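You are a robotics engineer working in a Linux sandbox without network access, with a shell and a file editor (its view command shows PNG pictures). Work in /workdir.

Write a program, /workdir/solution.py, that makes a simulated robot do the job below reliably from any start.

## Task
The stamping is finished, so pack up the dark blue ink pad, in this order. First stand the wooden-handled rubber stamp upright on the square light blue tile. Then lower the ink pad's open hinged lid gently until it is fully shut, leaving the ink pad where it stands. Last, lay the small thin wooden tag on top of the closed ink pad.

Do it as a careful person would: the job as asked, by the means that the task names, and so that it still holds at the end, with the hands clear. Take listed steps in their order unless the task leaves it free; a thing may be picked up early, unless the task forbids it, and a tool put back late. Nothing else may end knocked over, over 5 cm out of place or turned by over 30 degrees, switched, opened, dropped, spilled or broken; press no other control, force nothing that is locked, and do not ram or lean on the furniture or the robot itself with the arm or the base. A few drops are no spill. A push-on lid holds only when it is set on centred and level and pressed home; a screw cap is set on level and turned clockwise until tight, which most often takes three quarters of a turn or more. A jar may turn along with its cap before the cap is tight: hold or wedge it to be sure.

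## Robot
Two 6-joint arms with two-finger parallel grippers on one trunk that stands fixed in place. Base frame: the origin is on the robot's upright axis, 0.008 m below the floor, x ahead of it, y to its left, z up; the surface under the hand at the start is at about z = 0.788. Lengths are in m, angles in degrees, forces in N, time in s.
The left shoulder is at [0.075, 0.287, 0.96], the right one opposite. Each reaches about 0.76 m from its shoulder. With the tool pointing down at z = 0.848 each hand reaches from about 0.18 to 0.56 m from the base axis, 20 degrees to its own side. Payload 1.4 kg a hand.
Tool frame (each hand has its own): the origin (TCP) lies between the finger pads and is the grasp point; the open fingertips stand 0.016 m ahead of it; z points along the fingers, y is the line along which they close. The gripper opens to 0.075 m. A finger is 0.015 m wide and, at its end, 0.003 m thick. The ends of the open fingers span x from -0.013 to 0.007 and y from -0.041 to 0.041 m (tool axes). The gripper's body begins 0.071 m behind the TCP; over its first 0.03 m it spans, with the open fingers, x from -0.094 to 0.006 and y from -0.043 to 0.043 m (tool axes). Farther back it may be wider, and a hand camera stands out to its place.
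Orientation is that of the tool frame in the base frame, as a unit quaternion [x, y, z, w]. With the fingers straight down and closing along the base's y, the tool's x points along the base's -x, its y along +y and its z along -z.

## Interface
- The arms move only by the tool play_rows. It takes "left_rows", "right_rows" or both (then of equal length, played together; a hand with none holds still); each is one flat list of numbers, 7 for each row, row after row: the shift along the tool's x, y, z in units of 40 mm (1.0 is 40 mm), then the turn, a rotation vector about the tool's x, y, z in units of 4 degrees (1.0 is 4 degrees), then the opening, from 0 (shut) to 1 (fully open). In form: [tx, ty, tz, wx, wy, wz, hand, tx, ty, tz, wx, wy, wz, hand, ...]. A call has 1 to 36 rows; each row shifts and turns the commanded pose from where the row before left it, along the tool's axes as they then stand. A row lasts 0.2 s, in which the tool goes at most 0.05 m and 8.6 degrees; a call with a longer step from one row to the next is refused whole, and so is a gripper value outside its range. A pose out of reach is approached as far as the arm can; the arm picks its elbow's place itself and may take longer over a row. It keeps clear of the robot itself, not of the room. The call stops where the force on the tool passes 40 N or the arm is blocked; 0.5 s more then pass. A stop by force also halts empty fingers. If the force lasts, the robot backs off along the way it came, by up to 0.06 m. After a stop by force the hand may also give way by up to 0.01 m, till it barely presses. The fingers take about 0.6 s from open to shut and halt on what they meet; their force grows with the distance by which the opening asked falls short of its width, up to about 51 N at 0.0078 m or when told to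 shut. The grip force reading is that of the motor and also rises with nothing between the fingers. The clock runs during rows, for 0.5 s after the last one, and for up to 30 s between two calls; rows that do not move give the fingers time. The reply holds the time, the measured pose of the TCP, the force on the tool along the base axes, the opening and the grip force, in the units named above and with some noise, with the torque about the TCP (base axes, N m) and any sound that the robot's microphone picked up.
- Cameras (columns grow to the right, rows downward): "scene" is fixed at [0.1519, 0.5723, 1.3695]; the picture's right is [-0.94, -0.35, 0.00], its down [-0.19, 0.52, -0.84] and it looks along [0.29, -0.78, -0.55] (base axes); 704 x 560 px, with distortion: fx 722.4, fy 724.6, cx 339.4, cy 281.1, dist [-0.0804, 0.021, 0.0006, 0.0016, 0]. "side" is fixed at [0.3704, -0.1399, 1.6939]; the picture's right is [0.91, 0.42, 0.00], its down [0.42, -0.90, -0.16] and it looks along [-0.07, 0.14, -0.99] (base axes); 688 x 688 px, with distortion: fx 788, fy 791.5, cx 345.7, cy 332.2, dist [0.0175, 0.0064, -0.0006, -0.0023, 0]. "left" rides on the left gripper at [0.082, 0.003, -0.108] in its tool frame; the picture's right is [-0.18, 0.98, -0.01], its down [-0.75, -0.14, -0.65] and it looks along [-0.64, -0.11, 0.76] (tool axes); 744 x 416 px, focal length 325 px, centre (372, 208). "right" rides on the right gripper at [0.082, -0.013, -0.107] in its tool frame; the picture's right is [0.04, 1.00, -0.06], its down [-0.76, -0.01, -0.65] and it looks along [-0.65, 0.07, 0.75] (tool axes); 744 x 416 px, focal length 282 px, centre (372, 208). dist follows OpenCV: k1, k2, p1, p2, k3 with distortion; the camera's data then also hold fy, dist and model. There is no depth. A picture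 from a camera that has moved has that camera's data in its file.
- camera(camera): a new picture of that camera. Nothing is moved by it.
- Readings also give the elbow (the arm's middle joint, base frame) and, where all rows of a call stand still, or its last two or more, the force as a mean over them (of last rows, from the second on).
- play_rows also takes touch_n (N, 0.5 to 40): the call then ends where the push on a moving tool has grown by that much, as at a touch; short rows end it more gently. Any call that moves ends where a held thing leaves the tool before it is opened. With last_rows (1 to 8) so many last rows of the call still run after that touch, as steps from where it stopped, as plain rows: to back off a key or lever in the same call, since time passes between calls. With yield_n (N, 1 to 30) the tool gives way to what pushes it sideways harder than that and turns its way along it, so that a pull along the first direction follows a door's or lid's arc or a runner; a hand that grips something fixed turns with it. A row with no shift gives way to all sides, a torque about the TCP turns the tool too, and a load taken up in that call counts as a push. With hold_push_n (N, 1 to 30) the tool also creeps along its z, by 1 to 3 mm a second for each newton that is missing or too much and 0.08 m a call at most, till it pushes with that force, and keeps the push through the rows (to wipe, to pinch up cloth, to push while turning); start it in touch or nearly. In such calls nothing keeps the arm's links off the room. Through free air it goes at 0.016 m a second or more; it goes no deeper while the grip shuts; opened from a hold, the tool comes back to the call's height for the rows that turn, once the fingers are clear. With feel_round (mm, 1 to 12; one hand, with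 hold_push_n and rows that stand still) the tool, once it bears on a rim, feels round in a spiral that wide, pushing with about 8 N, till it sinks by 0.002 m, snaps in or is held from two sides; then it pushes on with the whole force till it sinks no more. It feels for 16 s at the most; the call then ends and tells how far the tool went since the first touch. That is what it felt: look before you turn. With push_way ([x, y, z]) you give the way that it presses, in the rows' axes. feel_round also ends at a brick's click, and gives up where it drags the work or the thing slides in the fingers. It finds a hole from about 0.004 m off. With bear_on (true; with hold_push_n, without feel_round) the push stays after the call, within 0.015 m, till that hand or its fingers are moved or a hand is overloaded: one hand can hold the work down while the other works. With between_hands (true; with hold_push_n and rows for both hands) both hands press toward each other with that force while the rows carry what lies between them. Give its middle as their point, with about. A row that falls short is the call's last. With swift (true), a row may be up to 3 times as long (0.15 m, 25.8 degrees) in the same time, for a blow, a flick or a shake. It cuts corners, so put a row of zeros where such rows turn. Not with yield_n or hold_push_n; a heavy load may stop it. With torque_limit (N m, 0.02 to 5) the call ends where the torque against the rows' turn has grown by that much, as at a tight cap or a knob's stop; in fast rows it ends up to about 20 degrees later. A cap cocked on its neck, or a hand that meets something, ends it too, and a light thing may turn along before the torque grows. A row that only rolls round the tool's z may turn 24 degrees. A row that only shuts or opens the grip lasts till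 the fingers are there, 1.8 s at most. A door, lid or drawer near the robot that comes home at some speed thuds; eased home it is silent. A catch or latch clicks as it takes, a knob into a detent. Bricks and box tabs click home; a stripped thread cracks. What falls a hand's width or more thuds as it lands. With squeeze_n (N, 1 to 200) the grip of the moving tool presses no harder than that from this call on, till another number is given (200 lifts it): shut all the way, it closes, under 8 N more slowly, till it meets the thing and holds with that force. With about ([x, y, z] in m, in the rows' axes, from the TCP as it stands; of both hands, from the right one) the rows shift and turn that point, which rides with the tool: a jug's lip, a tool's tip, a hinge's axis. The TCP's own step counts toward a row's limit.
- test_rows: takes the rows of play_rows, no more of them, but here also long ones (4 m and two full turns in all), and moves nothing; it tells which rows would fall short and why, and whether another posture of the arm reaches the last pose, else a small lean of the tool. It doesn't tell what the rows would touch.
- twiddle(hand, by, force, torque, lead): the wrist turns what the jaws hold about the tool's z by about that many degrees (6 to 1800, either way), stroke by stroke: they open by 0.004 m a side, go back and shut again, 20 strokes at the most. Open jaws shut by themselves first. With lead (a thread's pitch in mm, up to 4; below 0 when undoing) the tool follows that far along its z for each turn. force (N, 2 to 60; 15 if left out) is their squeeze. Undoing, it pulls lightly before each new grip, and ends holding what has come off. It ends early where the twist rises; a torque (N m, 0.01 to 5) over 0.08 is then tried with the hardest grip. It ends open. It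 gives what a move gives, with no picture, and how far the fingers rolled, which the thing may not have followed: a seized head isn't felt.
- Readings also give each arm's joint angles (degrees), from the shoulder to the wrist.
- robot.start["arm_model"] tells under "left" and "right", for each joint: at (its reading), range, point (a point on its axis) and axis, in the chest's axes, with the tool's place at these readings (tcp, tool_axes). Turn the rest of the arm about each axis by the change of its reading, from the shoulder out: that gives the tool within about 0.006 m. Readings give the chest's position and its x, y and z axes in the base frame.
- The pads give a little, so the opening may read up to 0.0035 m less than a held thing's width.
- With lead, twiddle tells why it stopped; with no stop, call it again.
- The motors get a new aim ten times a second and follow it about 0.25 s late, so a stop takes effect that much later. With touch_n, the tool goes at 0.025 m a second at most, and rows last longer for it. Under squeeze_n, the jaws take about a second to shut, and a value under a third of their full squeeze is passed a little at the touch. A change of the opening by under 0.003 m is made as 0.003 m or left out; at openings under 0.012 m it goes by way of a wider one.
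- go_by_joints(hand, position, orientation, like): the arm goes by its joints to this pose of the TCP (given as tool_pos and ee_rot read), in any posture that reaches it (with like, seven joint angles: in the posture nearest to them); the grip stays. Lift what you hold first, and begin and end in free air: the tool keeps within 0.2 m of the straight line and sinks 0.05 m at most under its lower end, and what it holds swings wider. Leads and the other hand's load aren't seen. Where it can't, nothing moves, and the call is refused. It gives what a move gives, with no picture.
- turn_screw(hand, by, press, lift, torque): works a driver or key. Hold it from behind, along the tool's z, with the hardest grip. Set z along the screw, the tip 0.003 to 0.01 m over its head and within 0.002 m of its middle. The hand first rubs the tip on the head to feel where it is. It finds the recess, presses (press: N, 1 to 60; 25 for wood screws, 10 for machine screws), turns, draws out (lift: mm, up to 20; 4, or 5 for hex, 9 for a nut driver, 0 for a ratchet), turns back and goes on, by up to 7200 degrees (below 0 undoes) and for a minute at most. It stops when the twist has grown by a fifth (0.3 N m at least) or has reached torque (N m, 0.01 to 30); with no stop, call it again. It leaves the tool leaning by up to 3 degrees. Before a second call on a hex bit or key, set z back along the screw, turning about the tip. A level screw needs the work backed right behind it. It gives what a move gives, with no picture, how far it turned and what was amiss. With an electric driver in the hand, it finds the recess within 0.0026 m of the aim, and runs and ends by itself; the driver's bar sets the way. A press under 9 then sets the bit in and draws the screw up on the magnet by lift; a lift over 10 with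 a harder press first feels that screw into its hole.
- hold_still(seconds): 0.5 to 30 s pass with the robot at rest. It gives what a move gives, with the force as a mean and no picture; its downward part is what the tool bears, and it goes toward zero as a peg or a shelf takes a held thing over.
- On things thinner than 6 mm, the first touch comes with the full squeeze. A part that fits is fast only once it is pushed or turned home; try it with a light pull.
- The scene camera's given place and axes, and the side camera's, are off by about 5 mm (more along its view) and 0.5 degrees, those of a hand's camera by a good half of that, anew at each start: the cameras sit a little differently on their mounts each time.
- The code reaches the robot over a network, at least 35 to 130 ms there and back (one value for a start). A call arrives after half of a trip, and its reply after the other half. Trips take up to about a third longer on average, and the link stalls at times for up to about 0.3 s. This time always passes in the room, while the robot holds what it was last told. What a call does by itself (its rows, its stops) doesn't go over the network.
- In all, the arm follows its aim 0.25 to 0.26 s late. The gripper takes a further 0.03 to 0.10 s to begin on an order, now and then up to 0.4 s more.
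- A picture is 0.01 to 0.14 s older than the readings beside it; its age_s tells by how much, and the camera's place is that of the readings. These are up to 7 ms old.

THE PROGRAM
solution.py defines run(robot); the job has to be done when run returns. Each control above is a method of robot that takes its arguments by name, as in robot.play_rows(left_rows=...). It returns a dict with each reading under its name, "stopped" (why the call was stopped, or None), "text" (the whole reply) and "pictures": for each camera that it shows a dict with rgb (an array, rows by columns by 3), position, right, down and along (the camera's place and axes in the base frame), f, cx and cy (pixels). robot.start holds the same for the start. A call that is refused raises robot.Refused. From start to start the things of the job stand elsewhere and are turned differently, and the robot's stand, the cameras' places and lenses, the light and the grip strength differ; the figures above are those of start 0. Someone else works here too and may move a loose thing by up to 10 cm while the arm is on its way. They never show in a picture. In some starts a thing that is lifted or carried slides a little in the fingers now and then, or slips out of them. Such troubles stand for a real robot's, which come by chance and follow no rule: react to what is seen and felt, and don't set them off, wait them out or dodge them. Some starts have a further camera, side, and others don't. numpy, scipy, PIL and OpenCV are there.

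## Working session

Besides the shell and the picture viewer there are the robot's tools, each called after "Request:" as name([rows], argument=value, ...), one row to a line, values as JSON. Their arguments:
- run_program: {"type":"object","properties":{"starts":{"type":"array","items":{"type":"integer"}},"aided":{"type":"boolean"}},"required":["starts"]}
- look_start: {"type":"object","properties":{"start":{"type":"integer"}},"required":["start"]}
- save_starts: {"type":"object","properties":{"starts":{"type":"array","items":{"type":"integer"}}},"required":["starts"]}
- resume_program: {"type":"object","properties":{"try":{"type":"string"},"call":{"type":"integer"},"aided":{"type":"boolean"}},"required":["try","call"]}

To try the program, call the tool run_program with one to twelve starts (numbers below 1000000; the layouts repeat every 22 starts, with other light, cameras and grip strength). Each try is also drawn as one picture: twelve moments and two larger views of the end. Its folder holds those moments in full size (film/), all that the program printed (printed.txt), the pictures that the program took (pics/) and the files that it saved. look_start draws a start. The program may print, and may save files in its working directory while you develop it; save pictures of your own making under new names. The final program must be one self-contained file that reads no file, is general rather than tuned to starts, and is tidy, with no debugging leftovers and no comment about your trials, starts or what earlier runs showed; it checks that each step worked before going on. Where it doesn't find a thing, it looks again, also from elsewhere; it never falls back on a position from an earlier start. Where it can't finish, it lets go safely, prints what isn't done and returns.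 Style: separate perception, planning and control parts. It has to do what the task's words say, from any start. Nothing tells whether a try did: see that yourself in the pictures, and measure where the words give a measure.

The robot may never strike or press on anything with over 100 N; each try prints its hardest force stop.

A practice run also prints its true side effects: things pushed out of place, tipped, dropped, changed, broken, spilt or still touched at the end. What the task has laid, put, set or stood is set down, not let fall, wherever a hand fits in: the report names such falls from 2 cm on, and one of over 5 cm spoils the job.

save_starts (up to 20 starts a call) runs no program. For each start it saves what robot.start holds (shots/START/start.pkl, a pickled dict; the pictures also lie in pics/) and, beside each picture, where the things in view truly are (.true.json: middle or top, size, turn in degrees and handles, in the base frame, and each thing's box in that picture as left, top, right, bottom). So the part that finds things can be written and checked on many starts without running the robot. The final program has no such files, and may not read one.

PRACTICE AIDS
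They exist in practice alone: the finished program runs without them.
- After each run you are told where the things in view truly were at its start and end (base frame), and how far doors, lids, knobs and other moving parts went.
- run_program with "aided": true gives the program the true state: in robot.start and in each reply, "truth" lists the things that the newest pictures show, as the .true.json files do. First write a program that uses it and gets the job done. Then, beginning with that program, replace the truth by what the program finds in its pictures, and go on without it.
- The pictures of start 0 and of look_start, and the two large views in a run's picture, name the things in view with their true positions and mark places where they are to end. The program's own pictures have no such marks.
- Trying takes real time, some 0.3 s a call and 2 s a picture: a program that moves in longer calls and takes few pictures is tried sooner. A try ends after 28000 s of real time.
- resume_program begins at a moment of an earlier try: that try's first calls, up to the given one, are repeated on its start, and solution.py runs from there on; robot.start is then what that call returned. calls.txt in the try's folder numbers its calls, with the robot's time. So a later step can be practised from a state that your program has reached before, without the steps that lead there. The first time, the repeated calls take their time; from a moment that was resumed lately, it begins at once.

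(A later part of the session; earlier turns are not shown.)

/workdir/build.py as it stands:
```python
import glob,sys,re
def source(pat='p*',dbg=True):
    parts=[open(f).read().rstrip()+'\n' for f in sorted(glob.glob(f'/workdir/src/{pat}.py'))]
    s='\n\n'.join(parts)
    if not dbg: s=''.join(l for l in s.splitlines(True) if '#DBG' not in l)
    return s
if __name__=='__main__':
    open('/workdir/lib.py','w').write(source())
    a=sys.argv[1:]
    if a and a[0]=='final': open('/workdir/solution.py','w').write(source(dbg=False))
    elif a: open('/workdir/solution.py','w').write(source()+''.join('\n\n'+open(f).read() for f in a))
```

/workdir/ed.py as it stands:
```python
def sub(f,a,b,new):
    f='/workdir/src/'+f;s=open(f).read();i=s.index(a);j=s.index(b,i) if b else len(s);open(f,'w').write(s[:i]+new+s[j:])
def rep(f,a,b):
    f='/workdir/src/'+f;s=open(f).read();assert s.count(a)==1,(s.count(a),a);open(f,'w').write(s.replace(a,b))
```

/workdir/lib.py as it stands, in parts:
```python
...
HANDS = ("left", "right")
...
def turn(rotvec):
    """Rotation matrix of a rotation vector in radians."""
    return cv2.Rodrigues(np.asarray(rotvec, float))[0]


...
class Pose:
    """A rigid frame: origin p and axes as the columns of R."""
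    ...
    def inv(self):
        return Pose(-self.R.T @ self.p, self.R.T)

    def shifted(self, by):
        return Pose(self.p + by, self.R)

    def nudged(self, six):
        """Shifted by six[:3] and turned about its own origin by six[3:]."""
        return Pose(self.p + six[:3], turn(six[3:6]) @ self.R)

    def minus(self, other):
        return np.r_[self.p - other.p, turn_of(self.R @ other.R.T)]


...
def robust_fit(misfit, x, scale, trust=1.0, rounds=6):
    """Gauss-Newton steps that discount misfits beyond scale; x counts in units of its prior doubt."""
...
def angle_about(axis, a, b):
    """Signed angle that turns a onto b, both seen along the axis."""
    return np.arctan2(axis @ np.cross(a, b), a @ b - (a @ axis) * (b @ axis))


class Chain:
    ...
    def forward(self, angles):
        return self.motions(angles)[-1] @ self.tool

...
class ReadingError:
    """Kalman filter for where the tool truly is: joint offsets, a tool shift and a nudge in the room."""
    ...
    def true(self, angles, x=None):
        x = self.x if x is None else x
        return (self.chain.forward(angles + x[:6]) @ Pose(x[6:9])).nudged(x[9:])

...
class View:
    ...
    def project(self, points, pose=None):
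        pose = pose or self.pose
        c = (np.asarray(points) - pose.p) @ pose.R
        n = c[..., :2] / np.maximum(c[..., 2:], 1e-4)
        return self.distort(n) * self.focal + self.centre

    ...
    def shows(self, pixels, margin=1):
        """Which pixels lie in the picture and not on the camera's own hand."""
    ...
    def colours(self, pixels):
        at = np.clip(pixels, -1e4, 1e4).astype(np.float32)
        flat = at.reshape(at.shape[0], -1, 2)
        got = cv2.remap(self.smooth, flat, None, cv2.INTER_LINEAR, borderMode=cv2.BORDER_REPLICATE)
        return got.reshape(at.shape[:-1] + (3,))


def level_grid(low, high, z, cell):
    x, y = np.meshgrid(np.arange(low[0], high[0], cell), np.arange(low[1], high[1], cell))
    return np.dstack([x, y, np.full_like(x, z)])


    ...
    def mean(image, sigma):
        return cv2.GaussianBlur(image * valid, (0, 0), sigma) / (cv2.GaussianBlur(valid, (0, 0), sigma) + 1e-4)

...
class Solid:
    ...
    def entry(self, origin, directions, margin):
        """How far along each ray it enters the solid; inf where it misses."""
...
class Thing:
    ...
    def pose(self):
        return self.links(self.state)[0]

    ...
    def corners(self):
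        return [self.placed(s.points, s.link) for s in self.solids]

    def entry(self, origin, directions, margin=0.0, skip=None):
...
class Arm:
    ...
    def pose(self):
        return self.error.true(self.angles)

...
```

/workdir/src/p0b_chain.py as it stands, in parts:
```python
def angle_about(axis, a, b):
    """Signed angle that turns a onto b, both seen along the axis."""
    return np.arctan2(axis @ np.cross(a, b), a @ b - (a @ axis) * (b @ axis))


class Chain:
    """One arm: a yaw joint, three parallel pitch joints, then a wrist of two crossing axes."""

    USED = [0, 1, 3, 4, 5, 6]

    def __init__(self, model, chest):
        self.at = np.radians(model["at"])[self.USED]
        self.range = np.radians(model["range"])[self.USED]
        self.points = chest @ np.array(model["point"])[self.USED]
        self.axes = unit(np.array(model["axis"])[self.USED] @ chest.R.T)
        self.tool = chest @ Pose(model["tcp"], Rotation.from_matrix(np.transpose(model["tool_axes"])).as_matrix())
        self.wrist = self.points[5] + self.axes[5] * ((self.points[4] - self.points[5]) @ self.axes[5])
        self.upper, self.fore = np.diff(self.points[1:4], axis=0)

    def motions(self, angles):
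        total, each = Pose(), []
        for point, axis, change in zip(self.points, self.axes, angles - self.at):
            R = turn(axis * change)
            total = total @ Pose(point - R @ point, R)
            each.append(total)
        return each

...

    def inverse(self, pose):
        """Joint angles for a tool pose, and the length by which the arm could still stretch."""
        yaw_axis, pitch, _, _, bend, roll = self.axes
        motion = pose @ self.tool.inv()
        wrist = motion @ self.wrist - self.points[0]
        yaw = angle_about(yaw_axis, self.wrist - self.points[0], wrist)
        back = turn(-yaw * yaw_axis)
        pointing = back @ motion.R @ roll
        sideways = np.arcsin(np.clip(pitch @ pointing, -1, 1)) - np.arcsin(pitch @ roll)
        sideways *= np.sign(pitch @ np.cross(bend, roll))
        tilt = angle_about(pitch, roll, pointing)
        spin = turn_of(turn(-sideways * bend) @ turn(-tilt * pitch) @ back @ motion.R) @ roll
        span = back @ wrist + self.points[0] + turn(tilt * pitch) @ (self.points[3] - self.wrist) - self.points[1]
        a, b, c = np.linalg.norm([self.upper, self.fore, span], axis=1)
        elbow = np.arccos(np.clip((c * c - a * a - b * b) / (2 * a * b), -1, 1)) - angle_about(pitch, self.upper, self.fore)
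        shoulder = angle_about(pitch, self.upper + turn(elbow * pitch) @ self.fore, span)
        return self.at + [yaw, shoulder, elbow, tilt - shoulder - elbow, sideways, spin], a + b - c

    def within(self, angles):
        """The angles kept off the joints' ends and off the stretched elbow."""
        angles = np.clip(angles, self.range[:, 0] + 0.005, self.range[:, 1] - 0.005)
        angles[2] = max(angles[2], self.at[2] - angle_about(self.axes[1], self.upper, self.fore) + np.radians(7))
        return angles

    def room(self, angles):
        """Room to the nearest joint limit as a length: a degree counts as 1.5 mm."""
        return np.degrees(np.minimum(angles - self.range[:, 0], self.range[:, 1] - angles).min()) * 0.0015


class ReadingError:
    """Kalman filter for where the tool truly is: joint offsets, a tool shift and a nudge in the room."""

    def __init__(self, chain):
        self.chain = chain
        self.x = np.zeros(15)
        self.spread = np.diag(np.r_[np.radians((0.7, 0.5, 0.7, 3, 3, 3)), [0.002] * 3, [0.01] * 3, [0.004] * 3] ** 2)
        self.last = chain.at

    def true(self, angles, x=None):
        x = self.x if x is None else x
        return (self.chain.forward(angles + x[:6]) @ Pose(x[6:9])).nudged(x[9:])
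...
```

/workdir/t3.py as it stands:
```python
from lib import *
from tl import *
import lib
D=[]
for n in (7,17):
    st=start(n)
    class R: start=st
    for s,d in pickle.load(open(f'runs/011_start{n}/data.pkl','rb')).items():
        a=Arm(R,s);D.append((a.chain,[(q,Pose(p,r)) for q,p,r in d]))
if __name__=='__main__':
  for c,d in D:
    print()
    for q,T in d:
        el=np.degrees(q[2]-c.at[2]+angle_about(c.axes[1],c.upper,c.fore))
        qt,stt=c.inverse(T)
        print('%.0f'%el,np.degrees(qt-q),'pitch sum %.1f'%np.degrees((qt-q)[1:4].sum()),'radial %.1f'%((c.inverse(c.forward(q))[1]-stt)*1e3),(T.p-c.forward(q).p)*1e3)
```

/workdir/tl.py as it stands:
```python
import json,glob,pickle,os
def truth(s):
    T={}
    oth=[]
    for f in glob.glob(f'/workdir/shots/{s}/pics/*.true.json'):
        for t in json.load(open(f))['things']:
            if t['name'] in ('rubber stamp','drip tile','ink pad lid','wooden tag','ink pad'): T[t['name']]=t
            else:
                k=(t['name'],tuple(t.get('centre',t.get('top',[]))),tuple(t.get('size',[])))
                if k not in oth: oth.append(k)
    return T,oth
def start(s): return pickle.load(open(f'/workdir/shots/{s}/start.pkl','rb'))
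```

```bash
cd /workdir && grep short runs/011_start7/dbg.txt | head -2; grep -B3 -m1 short runs/011_start7/dbg.txt | head -3;  grep -v '^ t' runs/011_start17/dbg.txt | sed -n '5,9p;17,21p'; grep -v '^ t' runs/011_start7/dbg.txt | sed -n '5,9p'; cat > t4.py <<'EOF'
from t3 import *
for c,d in [D[0],D[2],D[3]]:
    el=np.array([np.degrees(q[2]-c.at[2]+angle_about(c.axes[1],c.upper,c.fore)) for q,T in d])
    e=ReadingError(c);sd=np.sqrt(np.diag(e.spread))
    x=robust_fit(lambda x:np.concatenate([e.true(q,x*sd).minus(T)*np.repeat((1e3,300),3) for (q,T),l in zip(d,el) if l>30]),np.zeros(15),5,25)*sd
    print(x*np.r_[[57.3]*6,[1e3]*6,[57.3]*3])
    for (q,T),l in zip(d,el): print('%.0f'%l,'%.3f'%np.linalg.norm(c.forward(q).p-c.points[1]),T.minus(e.true(q,x))*np.repeat((1e3,57.3),3))
EOF
python3 t4.py
```

```text
 t 27.1 l 22 [576.2   9.4 949.5] lag [  0.3 -34.5  17.   64.3 -22.4  92.1] F [ 5.  -2.9 -0.1] gap 74.9  left hand out of reach, approached as far as the arm can: row 6 (row 6: the arm would meet the other arm; short by 0.024 m and 7.0 degrees)
 t 28.0 r 7 [ 283.5  -68.9 1021.3] lag [-22.6  -3.4  16.5 -38.7   0.4 -42.1] F [1.4 3.2 2.3] gap 74.9  right hand out of reach, approached as far as the arm can: row 1 (row 1: the arm would meet the other arm; short by 0.025 m and 4.0 degrees)
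[ 32.3  69.9  33.7  11.5  93.9 -88.2] [ 32.2  68.6  35.9  10.8  94.6 -87.7] [ 0.3  0.2 -0.9  0.5  0.8  0.5] (368, 354, 0.05)
 t 24.8 l 1 [691.5 -26.  925.8] lag [ 0.1 -1.3  0.1 -0.3 -0.5 -0.5] F [12.6 -7.9 -0.4] gap 74.9 
[ 32.5  59.6  53.6   1.8  94.1 -88.1] [ 32.4  60.9  53.5   2.1  94.6 -87.6] [-0.1 -0.5 -0.4 -0.3  0.3 -0.6] (313, 300, 0.05)
[ 23.7  50.1  46.7  38.3  92.6 -47.4] [ 23.9  49.5  46.8  38.2  93.2 -47.1] [ 0.2 -0.2  0.4 -0.8 -1.   0.2] (328, 320, 0.06)
[ 23.6  54.4  38.7  41.9  92.6 -47.4] [ 23.9  54.2  38.   42.3  93.2 -47.1] [ 0.1 -0.3  0.2  1.   0.8 -1.1] (325, 320, 0.06)
[ 23.6  58.7  30.6  45.7  92.5 -47.5] [ 23.9  58.5  29.4  46.2  93.2 -47.1] [0.3 0.4 0.1 0.9 0.4 1.6] (324, 317, 0.06)
[ 23.5  62.8  22.6  49.6  92.5 -47.5] [ 23.9  62.9  21.4  50.2  93.2 -47.1] [-0.1 -0.5  0.   1.   0.8 -1.1] (296, 293, 0.07)
[ 23.5  65.5  17.3  52.3  92.5 -47.5] [ 23.9  64.2  18.8  51.3  93.2 -47.1] [-0.2 -0.2  0.3  0.4 -0.2  0.2] (295, 290, 0.06)
[ 23.7  50.1  46.6  38.3  92.6 -47.4] [ 23.8  49.6  46.8  38.1  93.  -46.9] [ 0.3 -0.6  0.1  0.5  0.5 -2.3] (300, 293, 0.07)
[ 23.6  54.5  38.7  41.9  92.5 -47.4] [ 23.8  54.3  37.9  42.1  92.9 -47. ] [ 0.   0.4  0.7  0.1 -0.9  1.4] (297, 294, 0.07)
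[ 23.6  58.7  30.6  45.7  92.5 -47.5] [ 23.7  58.8  29.8  45.9  92.9 -47. ] [-0.3 -0.5 -0.5 -1.3  2.3 -0.3] (323, 319, 0.07)
[ 23.5  62.9  22.5  49.7  92.5 -47.5] [ 23.7  63.6  20.7  50.5  92.9 -47. ] [ 0.2 -0.6 -0.2 -0.7  1.   2.4] (317, 312, 0.07)
[ 23.5  65.6  17.1  52.4  92.5 -47.5] [ 23.7  65.5  16.3  52.4  92.9 -47. ] [-0.2 -0.4 -0.4  0.7 -0.5 -3.1] (317, 315, 0.07)
[ 23.7  50.1  46.7  38.3  92.6 -47.4] [ 23.8  48.9  48.4  37.   93.  -46.9] [-0.3 -0.6 -0.5 -0.8  1.5  0.1] (299, 291, 0.06)
[ 23.6  54.4  38.7  41.9  92.6 -47.4] [ 23.7  53.6  39.5  41.1  93.  -47. ] [ 0.3  0.3  0.3 -0.3 -0.5  0.6] (314, 303, 0.07)
[ 23.6  58.7  30.7  45.7  92.5 -47.5] [ 23.5  57.8  31.4  45.1  92.9 -47.1] [-0.  -0.5  0.2 -0.7 -2.4 -1.3] (312, 296, 0.06)
[ 23.5  62.7  22.7  49.6  92.5 -47.5] [ 23.3  61.7  23.9  48.7  92.9 -47.2] [-0.2 -0.3 -0.  -1.5  0.7 -0.4] (313, 296, 0.06)
[ 23.5  65.3  17.6  52.1  92.5 -47.5] [ 23.2  63.3  20.9  50.1  92.9 -47.3] [-0.2 -0.3 -0.5  0.4  0.5 -1.3] (313, 298, 0.06)
[-0.4 -0.3  0.1  3.  -0.4 -1.4 -0.8 -1.1 -0.2  6.3  1.5 -1.9  0.   0.1 -0.1]
72 0.262 [ 1.  -0.6 -1.3 -0.1 -0.8  0.2]
80 0.389 [ 0.5  0.4  1.1 -0.2 -0.1 -0. ]
66 0.533 [-0.1  2.2 -0.   0.1  0.3  0.2]
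53 0.568 [-0.9 -0.3  0.5  0.   0.1 -0.1]
43 0.589 [-0.8 -0.4 -1.3 -0.   0.3 -0.1]
35 0.602 [-0.7 -0.2 -0.5  0.   0.2 -0.1]
26 0.613 [-2.2 -0.8 -1.7  0.   0.4 -0.2]
18 0.620 [-4.8 -2.1 -3.3  0.   0.5 -0.3]
10 0.625 [-9.4 -6.5 -6.2  0.1  0.8 -0.8]
7 0.626 [-11.2  -8.6  -6.9   0.    0.9  -0.9]
22 0.714 [-4.2  0.  -4.   0.5  0.5 -0.1]
40 0.692 [ 1.1 -0.8  1.5  0.2 -0.2 -0. ]
[ 0.2 -0.2  0.1 -1.6  1.1 -0.3 -3.5 -3.2 -1.  -9.6  0.7  0.1 -0.1 -0.1  0.1]
73 0.259 [-0.2  0.6 -0.9 -0.3 -0.6  0.1]
80 0.390 [-0.7 -0.6  0.2 -0.1 -0.3 -0.2]
65 0.535 [ 0.8  1.2  1.  -0.1  0.1  0.1]
52 0.568 [ 0.5 -0.1  0.7 -0.   0.   0. ]
42 0.588 [-0.1 -1.2  0.9 -0.   0.1 -0.1]
33 0.603 [-0.3 -1.4  0.2  0.   0.1 -0.1]
24 0.613 [-0.3 -1.3 -0.2  0.   0.2 -0.2]
16 0.621 [-0.1 -1.5 -0.5  0.   0.2 -0.2]
8 0.625 [ 6.1  6.  -2.9  0.1  0.4  0.5]
5 0.626 [ 7.1  5.8 -2.7  0.1  0.4  0.6]
21 0.715 [0.1 0.5 0.4 0.2 0.3 0.2]
41 0.690 [-0.1  1.5 -2.6  0.5  0.6  0.2]
[-0.1 -0.   0.2  1.4  0.  -2.9 -2.7  2.6 -1.2  3.4  2.8 -0.6 -0.1 -0.  -0. ]
67 0.276 [ 0.3 -0.2 -0.6  0.2 -0.6 -0.1]
79 0.391 [-0.7 -0.1 -0.3  0.1 -0.2  0.1]
65 0.533 [ 1.  -1.6  1.2 -0.  -0.  -0.2]
52 0.568 [0.  0.3 0.5 0.  0.1 0. ]
43 0.586 [-0.4  1.2  0.4 -0.1  0.1  0.1]
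33 0.602 [-0.6  1.5  0.2  0.   0.1  0.2]
24 0.613 [-0.7  0.6 -1.3 -0.   0.2  0. ]
16 0.620 [-1.3  1.3  0.4  0.   0.   0.1]
7 0.624 [-3.3  0.5 -3.9 -0.2  0.5  0.1]
3 0.626 [-3.5  0.1 -1.2  0.   0.1  0.2]
21 0.713 [-0.  -1.2 -0.1 -0.3  0.3 -0.2]
40 0.692 [ 0.4 -1.1 -1.5 -0.3  0.3 -0.1]
```

```bash
cd /workdir && sed -n '/rise/,$p' runs/010_start4/dbg.txt | grep -E '^ t .* r |miss' | awk '/^ t/{print; n=0; next} {n++; if(n==2) print}' | sed 's/ gap.*//' | paste - - | sed 's/  */ /g' | cut -c1-250; sed -n '/rise/,/tilt/p' runs/008_start4/dbg.txt | grep -E -B1 'miss' | grep -v '^--' | sed 's/ gap.*//' | paste - - | sed 's/  */ /g' | tail -9
```

```text
 t 37.1 r 22 [ 559.6 -102.5 808.6] lag [-0. -0.5 0.5 0.2 -0.1 -0.4] F [ 3.3 0.6 -0.2]	 miss [ 3. 0.4 -1. 0.1 -0.1 -0.3] [ 0. 0.5 -0.7 -0.2 0.2 0.4] [ 1. 1. -1. -1. 1. 1.]
 t 40.2 r 8 [555.8 -97.2 797.5] lag [ 0.1 0.1 -0.3 0.3 -0.1 -0.2] F [0.3 0.2 0.1]	 miss [ 0.4 -0.9 -0.1 0.1 -0. -0.2] [-0.1 -0. 0.2 -0.3 0. 0.2] [ 1. 1. 1. -1. 1. 1.]
 t 42.1 r 7 [555.6 -90.1 796.5] lag [ 1. 0.8 -0.7 -0.4 0.3 0.2] F [-2.1 -4.3 3.8]	 miss [ 1.5 -6.8 -1. -0. 0.3 -0.8] [-0.7 -0. 0.2 0.1 0. 0.1] [ 1. 1. -1. -1. 1. 1.]
 t 44.7 r 6 [554.8 -90.3 805. ] lag [ 0.8 -1.3 0.4 0.2 -0.5 0.3] F [ 4.8 -0.5 -2.2]	 miss [ 1.6 -6.9 -6.2 -0.6 0.5 -0.8] [-0.6 0.6 -0.1 0.2 0.5 -0.2] [ 1. -1. 1. 1. 1. 1.]
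 t 46.5 r 6 [548.6 -92.3 822.9] lag [ 0.8 -1.1 0.3 -0. -0.6 0.4] F [ 4.7 -0.4 -1.9]	 miss [ 1.9 -8.2 -5.1 -0.8 0.5 -1. ] [-0.7 0.4 -0. 0.4 0.8 -0.3] [ 1. -1. 1. 1. 1. 1.]
 t 48.3 r 6 [537.7 -92.8 836.8] lag [ 0.8 -1.1 0.3 -0.4 -0.9 0.6] F [ 5.7 -1.5 -0.8]	 miss [ 2.9 -7.5 -4.9 -1.1 0.1 -1.1] [-0.6 0.4 -0.1 0.3 1.1 -0.3] [ 1. -1. 1. -1. 1. 1.]
 t 50.6 r 6 [523.1 -94.7 846.1] lag [ 0.9 -1.1 0.5 -0.6 -1. 0.6] F [ 8.7 -0.2 -2.7]	 miss [ 4.2 -7.9 -4.2 -1.2 -0. -1.2] [-0.6 0.4 -0.3 0.3 1.3 -0.4] [ 1. -1. 1. -1. 1. 1.]
 t 52.4 r 6 [504.9 -96. 851.4] lag [ 0.9 -0.9 0.7 -0.6 -0.8 0.7] F [ 6. -2.3 -0.7]	 miss [ 5.5 -7.3 -1.6 -1. -0.4 -1.1] [-0.6 0.2 -0.5 0.3 1.1 -0.4] [ 1. -1. 1. -1. 1. 1.]
 t 54.6 r 6 [484.2 -98.3 844.8] lag [ 0.9 -0.9 0.3 -0.2 -1.1 0.8] F [ 5.5 -2. -0.4]	 miss [ 4.8 -7.7 -2.9 -1.2 -0.5 -1.3] [-0.6 0.1 -0. -0.1 1.4 -0.5] [ 1. -1. 1. -1. 1. 1.]
 t 56.4 r 6 [468.4 -99.5 832.8] lag [ 0.9 -1. 0.3 -0.5 -1. 0.8] F [ 4.3 -1.1 -1.6]	 miss [ 3.5 -7.5 -4.1 -1.3 -0.1 -1.2] [-0.6 0.3 -0.1 0.2 1.3 -0.5] [ 1. -1. 1. -1. 1. 1.]
 t 58.2 r 6 [ 457.2 -100.3 815.3] lag [ 0.8 0.3 0.3 -0.6 -1.2 0.8] F [ 0.8 -2.7 0.3]	 miss [ 2.3 -7.3 -6.6 -1.5 0.2 -1.2] [-0.5 0.5 -0. 0.3 1.5 -0.5] [ 1. 1. 1. -1. 1. 1.]
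 t 60.5 r 6 [ 455.3 -100.4 808.4] lag [ 0.6 0.4 0.3 -0.4 -1.3 0.4] F [ 0. -1.3 3. ]	 miss [ 3.3 -7. -4.9 -1.3 -0. -1.2] [-0.6 0.4 -0.1 0.1 1.4 -0.4] [ 1. 1. 1. -1. 1. 1.]
 t 62.2 r 6 [ 454.6 -100.3 803.8] lag [ 0.6 0.5 0.2 -0.1 -1.2 0.4] F [ 0.7 -1.3 1.9]	 miss [ 3.6 -6.9 -4. -1.1 -0.3 -1.2] [-0.6 0.3 0.1 -0.2 1.2 -0.4] [ 1. 1. 1. -1. 1. 1.]
 t 64.8 r 10 [ 453. -111.9 806.2] lag [-0. -0.2 -0.1 0.2 -0.2 0.1] F [-2.6 0.4 1. ]	 miss [ 0.3 -0.5 -1.7 -0.2 -0.1 -0. ] [-0. 0.2 -0. -0.2 0.2 -0.1] [-1. -1. 1. 1. -1. -1.]
 t 66.6 r 6 [ 452.9 -120.8 845.6] lag [-0.1 -0.3 -0.2 0.2 -0.1 -0.1] F [-1.1 -0.1 -2.4]	 miss [-0.8 0.5 -2.3 -0.1 0.3 -0. ] [ 0.1 0.3 0.1 -0.1 0.1 0.1] [-1. -1. -1. 1. -1. -1.]
 t 52.2 r 4 [555.4 -76.2 805.7] lag [ 0.1 0.1 0.3 -0.4 -0.2 -0.1] F [ 2.6 1.7 -0.1]	 miss [ 1.1 -0.5 2.1 -0. -0.1 -0.1] [-0.1 -0. -0.4 0.4 0.1 0. ] [ 1. 1. -1. 1. 1. 1.]
 t 56.2 r 5 [552.9 -76.2 807.6] lag [ 0.2 -1.5 -0.2 0.1 -0. 0.1] F [ 0.1 -0.8 -3.5]	 miss [-0.9 -0.5 -5.1 -0.3 0.6 0.1] [ 0. 0.7 -0.4 0.3 -0. -0.1] [ 1. -1. -1. 1. 1. 1.]
 t 57.8 r 5 [548.3 -76.6 818.1] lag [ 0.2 -1.5 0.3 0.6 0.1 0.5] F [ 6.7 3.2 -2.3]	 miss [-2. -0.5 -7.7 -0.4 0.6 0.3] [ 0.1 0.7 0.2 -0.2 0. -0.2] [ 1. -1. 1. 1. 1. 1.]
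 t 59.4 r 5 [540.2 -77.5 832.2] lag [ 0.3 -1.3 0.6 -0.7 0.5 -0.1] F [10.3 4.6 -1.1]	 miss [-1.7 -0.5 -5. -0.3 0.7 0.3] [ 0. 0.6 -0.1 0.3 -0.2 -0.3] [ 1. -1. 1. -1. 1. -1.]
 t 61.5 r 5 [528.2 -79.2 840.6] lag [ 0.3 -1.3 0.5 -0.7 0.4 -0.2] F [ 5.1 3. -1.4]	 miss [-1.9 -0.8 -5.4 -0.5 0.7 0.2] [ 0. 0.5 -0. 0.3 -0.1 -0.2] [ 1. -1. 1. -1. 1. -1.]
 t 63.1 r 5 [514.6 -80.3 846.9] lag [ 0.3 -1.2 0.4 -0.5 0.5 -0.3] F [ 6.3 2.5 -1. ]	 miss [-1.7 -0.5 -4.8 -0.3 0.6 0.2] [ 0. 0.5 0.1 0.1 -0.1 -0.1] [ 1. -1. 1. -1. 1. -1.]
 t 64.7 r 5 [499.3 -81.9 848.9] lag [ 0.3 -1.1 0.4 -0.6 0.6 -0.3] F [ 5.8 3.2 -4. ]	 miss [-2.1 -0.4 -5. -0.4 0.7 0.3] [ 0. 0.4 0.1 0.2 -0.2 -0.2] [ 1. -1. 1. -1. 1. -1.]
 t 66.3 r 5 [486.3 -83.2 845.2] lag [ 0.1 0.1 0.6 -1.4 0.1 -0.5] F [-0.4 -0.4 1.7]	 miss [-3. -0.3 -7.6 -0.8 1.2 -0. ] [ 0.2 0.6 -0.2 1. 0.2 0.1] [ 1. 1. 1. -1. 1. -1.]
 t 70.4 r 10 [451. -87.1 860.2] lag [ 0.1 -0.5 0.2 -0. -0.1 0.1] F [-0.9 -0.3 -1.4]	 miss [ 0.7 -0.1 -2.6 -0.3 0.2 -0. ] [-0. 0.5 -0.3 0. 0. -0.2] [ 1. -1. 1. 1. 1. 1.]
```

```bash
cd /workdir && grep -h '^ t' runs/011_start17/dbg.txt runs/011_start7/dbg.txt | grep -v short | sed 's/ gap.*//; s/  */ /g'
```

```text
 t 3.6 l 7 [443.6 160.5 988.4] lag [ 0. 0.7 -0.1 -0. -0.3 0. ] F [ 3.6 -2.6 3. ]
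 t 6.8 l 8 [579.3 112.4 980.6] lag [ 0.1 0.5 -0.3 -0.3 -0.6 -0.3] F [2. 0.6 1.4]
 t 8.9 l 2 [609.8 99.3 983.2] lag [-0.1 0.7 -0.5 0.3 -0.6 -0.3] F [-7.9 3.3 -2.1]
 t 10.8 l 1 [628.4 91.6 982.3] lag [-0.1 0.6 -0.4 0.3 -0.5 -0.2] F [-9.9 4.4 -3.6]
 t 12.6 l 1 [641.7 85.7 984.3] lag [-0.2 0.6 -0.1 0.1 -0.6 -0.3] F [-12.9 4.6 -4.5]
 t 14.7 l 1 [651.2 81.4 985.1] lag [-0.3 0.2 0.7 -0.4 -0.6 -0.3] F [ 1.9 -1.5 0.7]
 t 16.6 l 1 [658.2 78.3 988.1] lag [-0.3 0.2 1.2 -0.5 -0.7 -0.4] F [ 2. -2.4 1.7]
 t 18.6 l 1 [661.7 76.7 984.4] lag [-0.4 -0.1 1.2 -0.6 -0.7 -0.4] F [ 1.3 -2.2 -0.1]
 t 20.5 l 1 [662.9 76.2 984.9] lag [-0.4 1.3 -1.5 1. -0.7 -0.4] F [-3. 0.8 0. ]
 t 23.8 l 8 [705. -41.4 969.7] lag [ 0.3 1.6 -1.6 0.3 -0.1 -0.2] F [ 1.5 -1.8 1. ]
 t 25.8 l 1 [683. -30.5 940.4] lag [ 0.3 -0.9 -1.3 0.1 0.1 -0.2] F [ 6.5 -3.6 -1.6]
 t 31.4 l 22 [ 250.9 102.1 1020.9] lag [-0.1 -0. 0.1 0.1 -0.1 -0.1] F [ 2.9 -2.8 1.3]
 t 33.3 r 6 [ 445.8 -157.8 979.4] lag [-0.4 -0.4 0.7 -0.4 -0.6 -0.5] F [0.2 0.1 1.3]
 t 36.5 r 8 [ 581.3 -110.1 967.8] lag [ 0. 0.3 -0.3 -0.6 -0.3 -0.5] F [-6.6 -4. -2. ]
 t 38.5 r 2 [613.9 -97.4 971.9] lag [-0.1 0.6 -0.4 0.4 -0.4 -0.5] F [-8.8 -3.7 -2.5]
 t 40.3 r 1 [631.3 -90.2 972.1] lag [-0.1 0.8 -0.8 0.4 -0.3 -0.5] F [-11.9 -4.1 -4.4]
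 t 42.1 r 1 [646. -84.9 973. ] lag [-0.1 0.5 -0.2 0.2 -0.4 -0.5] F [-12.9 -4.5 -3.8]
 t 44.2 r 1 [656. -80.1 974.7] lag [-0.2 0.2 0.8 -0.2 -0.4 -0.4] F [3.9 1.7 1.5]
 t 46.0 r 1 [662.9 -78.3 972.3] lag [-0.1 -0.1 0.8 -0.2 -0.4 -0.5] F [-12.4 -4.5 -2.6]
 t 47.9 r 1 [666.6 -76.7 970.3] lag [-0.2 -0.7 1.8 -0.8 -0.4 -0.5] F [-7.7 -2.5 -1.3]
 t 49.7 r 1 [668.3 -75.9 974.2] lag [-0.2 0.1 0.8 -0. -0.4 -0.5] F [-0.1 1.6 0.8]
 t 53.1 r 8 [711.1 45.1 949.3] lag [ 0.1 1. -1. -0.6 -0.6 -0.4] F [-9.8 -6.5 -0.5]
 t 55.0 r 1 [692.3 34.4 934.2] lag [ 0.2 -1.1 0.3 -0.6 -0.5 -0.3] F [12.2 8.1 -0.3]
 t 60.6 r 22 [ 301.3 -141.9 1022. ] lag [-0.1 0.2 -0.2 0.1 -0.2 0.1] F [-2.3 -1. -1.1]
 t 3.5 l 7 [440.3 168.1 980.4] lag [-0. 0.7 0.1 -0.4 -0.2 -0.3] F [-3.2 0.6 0.3]
 t 6.8 l 8 [578.6 119.5 964.3] lag [ 0.1 0.6 -0.6 -0.2 -0.2 -0.6] F [-1. 0.8 0.5]
 t 8.7 l 2 [611.1 108.1 967.2] lag [ 0.1 0.9 -1.1 0.9 -0.3 -0.5] F [-11.2 4. -3.3]
 t 10.5 l 1 [630.3 99.8 967.7] lag [-0. 0.7 -0.8 0.8 -0.4 -0.4] F [-11.6 4.6 -2.6]
 t 12.3 l 1 [642.5 94.1 967.1] lag [-0.1 1.2 -1.7 1.3 -0.4 -0.5] F [-12. 5.7 -4.4]
 t 14.2 l 1 [653.2 90.7 968.8] lag [-0.1 0.8 -0.8 0.8 -0.4 -0.4] F [-12.7 5.7 -2.9]
 t 16.0 l 1 [660.2 89.8 969.3] lag [ 0.1 0.9 -0.7 0.6 -0.4 -0.4] F [-13.6 5.9 -4.4]
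 t 17.9 l 1 [665.2 90.1 969. ] lag [ 0.2 1. -1.2 0.9 -0.4 -0.3] F [-7.2 3.7 -2.1]
 t 19.7 l 1 [667. 90.6 968.4] lag [ 0.3 2. -3.3 2. -0.4 -0.2] F [-5. 3.1 -1.2]
 t 22.9 l 8 [711.2 -35.5 941.4] lag [ 0.1 1.3 -2.2 0.7 -0.7 -0.5] F [-5.6 2.3 0.1]
 t 24.8 l 1 [691.5 -26. 925.8] lag [ 0.1 -1.3 0.1 -0.3 -0.5 -0.5] F [12.6 -7.9 -0.4]
 t 49.4 r 4 [ 282.5 -68.6 1021.5] lag [ 0.2 0. -0.2 0.4 -0.1 0.1] F [4.1 4.8 3.3]
```

```bash
cd /workdir && cat > t5.py <<'EOF'
from lib import *
import pickle
np.set_printoptions(precision=2)
F=pickle.load(open('fits.pkl','rb'))
rows={}
ims=[]
for s,(vs,f,z) in F.items():
    for v in vs:
        v.smooth=cv2.GaussianBlur(v.rgb.astype(np.float32),(0,0),.7)
        g=level_grid((.4,-.3),(.8,.3),z,.01).reshape(-1,3);px=v.project(g);ok=v.shows(px)
        w=np.median(np.log(v.colours(px[ok])+12),0)
        def feat(p):
            c=np.log(v.colours(p)+12)-w;return np.c_[c[:,2]-c[:,0],c[:,1]-(c[:,0]+c[:,2])/2,c.mean(1)]
        kind='hand' if v.name in HANDS else v.name
        t=feat(px[ok]);rows.setdefault(('table10',kind),[]).append(np.percentile(t,10,0));rows.setdefault(('table90',kind),[]).append(np.percentile(t,90,0))
        for t in f:
          for i,(so,c) in enumerate(zip(t.solids,t.corners())):
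            r=np.random.default_rng(0).dirichlet(np.ones(len(c))*.5,60)@c;p=v.project(r);ok=v.shows(p)
            for o in f:
                if o is not t: ok&=o.entry(v.pose.p,r-v.pose.p,.001)>1
            if ok.sum()>30: rows.setdefault((t.name+str(i),kind),[]).append(np.median(feat(p[ok]),0))
for k in sorted(rows):
    a=np.array(rows[k]);print(k,len(a),*[np.percentile(a[:,i],[0,10,50,90,100]) for i in range(3)])
print([s for s,(vs,f,z) in F.items() if len(vs)<4])
for s in range(22):
    if s in F: print(s,F[s][0][0].pose.p,end='; ')
EOF
python3 t5.py
```

```text
('ink pad0', 'hand') 76 [-0.1   0.12  0.52  0.63  0.8 ] [-0.23 -0.19 -0.14 -0.    0.04] [-0.96 -0.85 -0.61 -0.27 -0.12]
('ink pad0', 'scene') 22 [0.45 0.45 0.51 0.57 0.67] [-0.26 -0.19 -0.16 -0.13 -0.1 ] [-1.13 -0.99 -0.82 -0.74 -0.67]
('ink pad0', 'side') 38 [0.06 0.44 0.51 0.57 0.6 ] [-0.2  -0.19 -0.15 -0.13 -0.04] [-1.07 -0.99 -0.82 -0.67 -0.56]
('ink pad1', 'hand') 76 [-0.1   0.09  0.51  0.62  0.79] [-0.23 -0.19 -0.13  0.    0.04] [-0.96 -0.86 -0.62 -0.27 -0.13]
('ink pad1', 'scene') 28 [0.43 0.45 0.5  0.57 0.67] [-0.26 -0.2  -0.16 -0.14 -0.11] [-1.13 -0.98 -0.83 -0.71 -0.53]
('ink pad1', 'side') 38 [0.07 0.44 0.5  0.56 0.6 ] [-0.2  -0.19 -0.15 -0.13 -0.05] [-1.05 -0.98 -0.83 -0.67 -0.57]
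('ink pad2', 'hand') 18 [-0.15  0.04  0.74  1.14  1.22] [-0.29 -0.25 -0.17  0.04  0.07] [-1.14 -1.11 -0.66 -0.4  -0.19]
('ink pad2', 'scene') 38 [0.33 0.39 0.66 1.   1.25] [-0.24 -0.22 -0.16 -0.1  -0.05] [-1.22 -0.99 -0.75 -0.3  -0.16]
('ink pad2', 'side') 27 [0.33 0.55 0.94 1.15 1.19] [-0.27 -0.22 -0.19 -0.13 -0.11] [-1.09 -0.93 -0.57 -0.39 -0.26]
('stamp0', 'hand') 76 [-0.82 -0.61 -0.43  0.13  0.22] [-0.05 -0.02  0.04  0.11  0.21] [-0.98 -0.73 -0.19  0.28  0.45]
('stamp0', 'scene') 20 [-0.65 -0.59 -0.49 -0.42 -0.38] [-0.04 -0.01  0.04  0.09  0.13] [-0.67 -0.62 -0.28 -0.11 -0.02]
('stamp0', 'side') 38 [-0.68 -0.61 -0.52 -0.4  -0.26] [-0.04  0.    0.05  0.11  0.14] [-0.78 -0.42 -0.22 -0.08  0.15]
('stamp1', 'hand') 76 [-0.99 -0.81 -0.6   0.15  0.22] [-0.06 -0.02  0.05  0.13  0.24] [-1.05 -0.75 -0.42  0.03  0.29]
('stamp1', 'scene') 23 [-0.76 -0.75 -0.6  -0.42 -0.4 ] [-0.06 -0.04  0.05  0.1   0.14] [-1.26 -1.   -0.53 -0.14 -0.01]
('stamp1', 'side') 38 [-0.82 -0.76 -0.57 -0.32 -0.23] [-0.01  0.    0.07  0.13  0.16] [-0.87 -0.54 -0.17  0.1   0.28]
('stamp2', 'hand') 76 [-0.78 -0.6  -0.4   0.15  0.24] [-0.06 -0.02  0.05  0.12  0.23] [-1.12 -0.84  0.    0.36  0.64]
('stamp2', 'scene') 38 [-0.71 -0.65 -0.5  -0.37 -0.23] [-0.02  0.01  0.06  0.09  0.14] [-0.88 -0.58 -0.18  0.13  0.25]
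('stamp2', 'side') 38 [-0.59 -0.55 -0.46 -0.36 -0.17] [-0.02  0.01  0.07  0.11  0.14] [-0.17 -0.13  0.    0.2   0.39]
('table10', 'hand') 76 [-0.31 -0.14 -0.06 -0.02  0.12] [-0.08 -0.06 -0.02  0.01  0.09] [-1.15 -0.96 -0.77 -0.49 -0.33]
('table10', 'scene') 38 [-0.34 -0.27 -0.14 -0.08 -0.08] [-0.16 -0.08 -0.03 -0.01 -0.01] [-0.9  -0.82 -0.61 -0.4  -0.26]
('table10', 'side') 38 [-0.22 -0.19 -0.12 -0.08 -0.06] [-0.19 -0.08 -0.02 -0.01  0.02] [-0.93 -0.79 -0.51 -0.33 -0.27]
('table90', 'hand') 76 [-0.06  0.1   0.17  0.28  0.37] [-0.01  0.01  0.02  0.08  0.12] [0.15 0.23 0.34 0.67 0.88]
('table90', 'scene') 38 [0.05 0.07 0.11 0.17 0.24] [0.01 0.01 0.02 0.04 0.07] [0.08 0.11 0.15 0.21 0.24]
('table90', 'side') 38 [0.05 0.07 0.11 0.26 0.59] [0.01 0.01 0.03 0.04 0.05] [0.08 0.13 0.18 0.29 0.43]
('tag0', 'hand') 76 [-0.59 -0.42 -0.26 -0.09  0.2 ] [-0.03  0.02  0.06  0.12  0.2 ] [-0.44 -0.    0.27  0.58  0.88]
('tag0', 'scene') 38 [-0.49 -0.44 -0.33 -0.25 -0.24] [0.   0.02 0.05 0.1  0.12] [-0.18 -0.08  0.05  0.21  0.3 ]
('tag0', 'side') 38 [-0.48 -0.4  -0.32 -0.24 -0.2 ] [0.   0.02 0.05 0.09 0.14] [-0.77 -0.06  0.12  0.21  0.28]
('tile0', 'hand') 74 [-0.06  0.2   0.49  0.6   0.76] [-0.05 -0.02  0.03  0.08  0.12] [-1.08 -0.12  0.17  0.52  0.76]
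('tile0', 'scene') 38 [0.04 0.24 0.4  0.5  0.52] [-0.08 -0.03  0.01  0.05  0.07] [-0.27 -0.18  0.03  0.15  0.53]
('tile0', 'side') 38 [0.13 0.36 0.44 0.5  0.52] [-0.04 -0.02  0.02  0.05  0.07] [-0.69 -0.23 -0.03  0.1   0.36]
[]
0 [0.15 0.57 1.37]; 1 [ 0.85 -0.2   1.48]; 2 [ 0.95 -0.22  1.33]; 3 [0.69 0.4  1.51]; 4 [ 0.42 -0.47  1.58]; 5 [0.68 0.62 1.38]; 6 [0.95 0.4  1.34]; 7 [ 0.72 -0.5   1.41]; 8 [ 1.02 -0.2   1.44]; 9 [ 0.89 -0.19  1.51]; 10 [ 0.84 -0.18  1.47]; 11 [0.76 0.18 1.52]; 13 [ 0.57 -0.58  1.37]; 14 [ 0.85 -0.32  1.35]; 15 [ 0.73 -0.33  1.58]; 16 [0.23 0.52 1.36]; 17 [ 0.95 -0.4   1.45]; 18 [0.76 0.37 1.53]; 19 [ 1.03 -0.32  1.45]; 20 [ 0.98 -0.12  1.34]; 21 [0.57 0.41 1.48]; 
```

```bash
cd /workdir && cat ed.py && python3 - <<'EOF'
from ed import *
rep('p0b_chain.py','''        self.upper, self.fore = np.diff(self.points[1:4], axis=0)
''','''        self.upper, self.fore = np.diff(self.points[1:4], axis=0)
        self.bones = np.linalg.norm([self.upper, self.fore], axis=1)
        self.straight = self.at[2] - angle_about(self.axes[1], self.upper, self.fore)
''')
sub('p0b_chain.py','def angle_about','class Chain','''def cross(a, b):
    return np.array([a[1] * b[2] - a[2] * b[1], a[2] * b[0] - a[0] * b[2], a[0] * b[1] - a[1] * b[0]])


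def angle_about(axis, a, b):
    """Signed angle that turns a onto b, both seen along the axis."""
    return np.arctan2(axis @ cross(a, b), a @ b - (a @ axis) * (b @ axis))


''')
s=open('src/p0b_chain.py').read()
s=s[:s.index('    def inverse')]+'''    def inverse(self, pose):
        """Joint angles for a tool pose, and the length by which the arm could still stretch."""
        yaw_axis, pitch, _, _, bend, roll = self.axes
        motion = pose @ self.tool.inv()
        wrist = motion @ self.wrist - self.points[0]
        yaw = angle_about(yaw_axis, self.wrist - self.points[0], wrist)
        back = turn(-yaw * yaw_axis)
        pointing = back @ motion.R @ roll
        sideways = np.arcsin(np.clip(pitch @ pointing, -1, 1)) - np.arcsin(pitch @ roll)
        sideways *= np.sign(pitch @ cross(bend, roll))
        tilt = angle_about(pitch, roll, pointing)
        spin = angle_about(roll, bend, turn(-sideways * bend) @ turn(-tilt * pitch) @ back @ motion.R @ bend)
        span = back @ wrist + self.points[0] + turn(tilt * pitch) @ (self.points[3] - self.wrist) - self.points[1]
        stretch = self.bones.sum() - np.linalg.norm(span)
        elbow, ahead = self.triangle(stretch)
        elbow += self.straight - self.at[2]
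        shoulder = angle_about(pitch, self.upper, span) - ahead
        return self.at + [yaw, shoulder, elbow, tilt - shoulder - elbow, sideways, spin], stretch

    def triangle(self, stretch):
        """The elbow's bend and the angle from the upper arm to the wrist, with this stretch left."""
        a, b = self.bones
        elbow = np.arccos(np.clip(((a + b - stretch) ** 2 - a * a - b * b) / (2 * a * b), -1, 1))
        return elbow, np.arctan2(b * np.sin(elbow), a + b * np.cos(elbow))

    def stretch(self, angles):
        a, b = self.bones
        return a + b - np.sqrt(a * a + b * b + 2 * a * b * np.cos(angles[2] - self.straight))

    def restretched(self, angles, stretch):
        """The angles with the wrist drawn along its line to the shoulder till this stretch is left."""
        elbow, ahead = np.subtract(self.triangle(stretch), self.triangle(self.stretch(angles)))
        return angles + [0, -ahead, elbow, ahead - elbow, 0, 0]

    def outward(self, angles):
        return turn(self.axes[0] * (angles[0] - self.at[0])) @ cross(self.axes[1], self.axes[0])

    def torques(self, angles, point, force):
        """Joint torques with which a point of the hand pushes with this force."""
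        return np.array([(m.R @ axis) @ cross(point - m @ on_axis, force)
                         for m, axis, on_axis in zip(self.motions(angles), self.axes, self.points)])

    def within(self, angles):
        """The angles kept off the joints' ends and off the stretched elbow."""
        if self.stretch(angles) < 0.0006:
            angles = self.restretched(angles, 0.0006)
        return np.clip(angles, self.range[:, 0] + 0.005, self.range[:, 1] - 0.005)

    def room(self, angles):
        """Room to the nearest joint limit as a length: a degree counts as 1.5 mm."""
        return np.degrees(np.minimum(angles - self.range[:, 0], self.range[:, 1] - angles).min()) * 0.0015


class ReadingError:
    """Kalman filter for where the tool truly is: joint offsets, a tool shift and a nudge in the room.

    The nudge's outward part belongs to the arm, and so it fades as the elbow straightens.
    """

    FADE = 0.002

    def __init__(self, chain):
        self.chain = chain
        self.x = np.zeros(16)
        self.spread = np.diag(np.r_[np.radians((0.7, 0.5, 0.7, 3, 3, 3)), [0.002] * 3, [0.01] * 3, [0.004] * 4] ** 2)
        self.last = chain.at

    def true(self, angles, x=None):
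        x = self.x if x is None else x
        shift, read = x[9:12] @ self.chain.outward(angles) + x[15], self.chain.stretch(angles)
        half = (read - shift - self.FADE) / 2
        stretch = half + np.sqrt(half ** 2 + read * self.FADE)
        pose = (self.chain.forward(angles + x[:6]) @ Pose(x[6:9])).nudged(x[9:15])
        return pose.shifted(self.chain.outward(angles) * (read - stretch - shift))

    def angles(self, pose):
        """Joint readings at which the tool truly has this pose, and the room left to the arm's limits (m)."""
        x = self.x
        angles, stretch = self.chain.inverse(pose.nudged(-x[9:15]) @ Pose(-x[6:9]))
        shift = x[9:12] @ self.chain.outward(angles) + x[15]
        angles = angles - x[:6]
        stretch = (self.chain.stretch(angles) if stretch > 0.001 else stretch) - shift
        read = stretch + shift * max(stretch, 0) / (max(stretch, 0) + self.FADE)
        angles = self.chain.restretched(angles, read)
        return angles, min(stretch, max(read, stretch + shift) + 0.003, self.chain.room(angles))

    def learn(self, angles, seen):
        moved = min(1.0, 0.3 + np.abs(angles - self.last).max() / 0.3)
        self.spread[9:15, 9:15] += np.diag(np.repeat((0.001, 0.003), 3) ** 2) * moved
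        self.last = angles
        prior = self.x
        for _ in range(2):
            expected = self.true(angles)
            slope = np.column_stack([self.true(angles, self.x + e * 1e-4).minus(expected) / 1e-4 for e in np.eye(16)])
            gain = self.spread @ slope.T @ np.linalg.inv(slope @ self.spread @ slope.T + np.diag(np.repeat((0.0004, 0.002), 3) ** 2))
            self.x = prior + gain @ (seen.minus(expected) + slope @ (self.x - prior))
        self.spread -= gain @ slope @ self.spread
'''
open('src/p0b_chain.py','w').write(s)
EOF
python3 build.py; cat > t4.py <<'EOF'
from t3 import *
import time
for c,d in [D[0],D[2],D[3]]:
    e=ReadingError(c);print()
    for q,T in d:
        P=e.true(q);q2,room=e.angles(P)
        print('%.0f'%np.degrees(q[2]-c.straight),T.minus(P)*np.repeat((1e3,57.3),3),'roundtrip',(e.true(q2).p-P.p)*1e3,'room %.1f'%(room*1e3));e.learn(q,T)
t=time.time();[e.angles(P) for i in range(1000)];print(time.time()-t,'ms')
EOF
python3 t4.py
```

```text
def sub(f,a,b,new):
    f='/workdir/src/'+f;s=open(f).read();i=s.index(a);j=s.index(b,i) if b else len(s);open(f,'w').write(s[:i]+new+s[j:])
def rep(f,a,b):
    f='/workdir/src/'+f;s=open(f).read();assert s.count(a)==1,(s.count(a),a);open(f,'w').write(s.replace(a,b))

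72 [-1.3  9.6 -0.   1.4  1.7 -0.8] roundtrip [-0. -0. -0.] room 2.9
80 [-1.4  0.4  1.3 -0.1  0.6 -0.3] roundtrip [-0.1  0.  -0. ] room 64.8
66 [ 1.2  3.2 -1.1  0.5  0.5  0.1] roundtrip [-0. -0. -0.] room 82.8
53 [-0.7 -2.3  0.6  0.1 -0.  -0.3] roundtrip [-0.2  0.  -0. ] room 56.9
43 [ 0.  -0.3 -1.6 -0.   0.1 -0. ] roundtrip [-0.3  0.1 -0.1] room 38.2
35 [ 0.1  0.3  0.7  0.  -0.  -0. ] roundtrip [-0.3  0.1 -0.1] room 26.1
26 [-1.4 -0.6 -1.1 -0.   0.1 -0.1] roundtrip [-0.5  0.2 -0.1] room 15.9
18 [-2.6 -1.4 -1.7  0.   0.2 -0.2] roundtrip [-0.8  0.3 -0.2] room 9.1
10 [-4.6 -4.8 -3.1  0.1  0.4 -0.5] roundtrip [-1.2  0.5 -0.3] room 5.3
7 [-4.4 -2.1 -1.1 -0.   0.2 -0.3] roundtrip [ 1.3 -0.6 -0.1] room -1.9
22 [ 5.8  7.6  2.5  0.7 -0.4  0.7] roundtrip [-0.9  0.5 -0.1] room 13.7
40 [ 4.7  0.5  5.9 -0.2 -0.8  0.3] roundtrip [-0.5  0.2 -0. ] room 34.3

73 [ 0.  -3.9 -0.7 -0.6 -2.7 -0.3] roundtrip [ 0.  0. -0.] room 4.1
80 [-3.1 -3.   1.4  0.   0.3 -0.3] roundtrip [ 0.2 -0.1  0.1] room 65.4
65 [ 0.5  2.6 -1.2  0.3  0.4  0.3] roundtrip [ 0.4 -0.2  0.1] room 72.4
52 [-0.4 -1.1 -0.5  0.1  0.1 -0.1] roundtrip [ 0.6 -0.3  0.2] room 44.8
42 [-0.8 -1.1  0.   0.   0.  -0.1] roundtrip [ 1.  -0.4  0.2] room 26.3
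33 [-0.7 -0.1 -0.8  0.   0.1 -0.1] roundtrip [ 2.  -0.9  0.5] room 12.1
24 [-1.   0.5 -0.5  0.   0.1 -0.1] roundtrip [ 6.8 -3.1  1.6] room 1.9
16 [-1.4  0.6 -0.4  0.   0.  -0. ] roundtrip [ 7.  -3.1  0.8] room -3.9
8 [ 5.1  8.  -2.4  0.   0.2  0.7] roundtrip [ 1.8 -0.8 -0.4] room -4.0
5 [ 1.3  1.3 -0.2 -0.   0.1  0.2] roundtrip [ 1.5 -0.6 -1.8] room -10.2
21 [-4.3 -6.1  1.3  0.3 -0.1 -0.2] roundtrip [11.3 -7.1  1.3] room -0.1
41 [ 0.3 -0.1 -2.8  0.4  0.2 -0.1] roundtrip [ 0.7 -0.5  0.1] room 26.3

67 [ 0.9 -0.2  0.3 -0.6  0.8  2.7] roundtrip [-0. -0. -0.] room 2.9
79 [-2.9  0.4 -0.1 -0.2  0.3  0.3] roundtrip [-0.  -0.   0.1] room 64.8
65 [ 1.  -1.8  0.6 -0.3  0.2 -0.3] roundtrip [-0. -0.  0.] room 78.9
52 [-1.   1.8 -0.7 -0.   0.2  0.2] roundtrip [-0.  -0.   0.1] room 49.1
43 [-0.6  1.  -0.1 -0.1  0.   0.2] roundtrip [-0.  -0.   0.1] room 32.1
33 [-0.2  0.5 -0.3  0.   0.1  0.1] roundtrip [-0.  -0.   0.1] room 18.1
24 [ 0.2 -0.8 -1.6 -0.   0.1 -0.1] roundtrip [-0.  -0.   0.3] room 8.6
16 [ 0.1  0.9  1.5  0.1 -0.2  0.1] roundtrip [-0.1 -0.   0.6] room 2.8
7 [-0.9 -0.3 -4.1 -0.2  0.4  0. ] roundtrip [-0.1 -0.   1. ] room 0.2
3 [ 0.2 -0.2  2.1  0.1 -0.3  0. ] roundtrip [-0.5 -0.2  1.6] room -0.4
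21 [ 1.2 -2.5 -0.3 -0.4 -0.  -0.3] roundtrip [ 0.  -0.   0.3] room 5.0
40 [-0.1 -0.6 -1.4 -0.1  0.1 -0.1] roundtrip [ 0. -0.  0.] room 26.6
0.12745451927185059 ms
```

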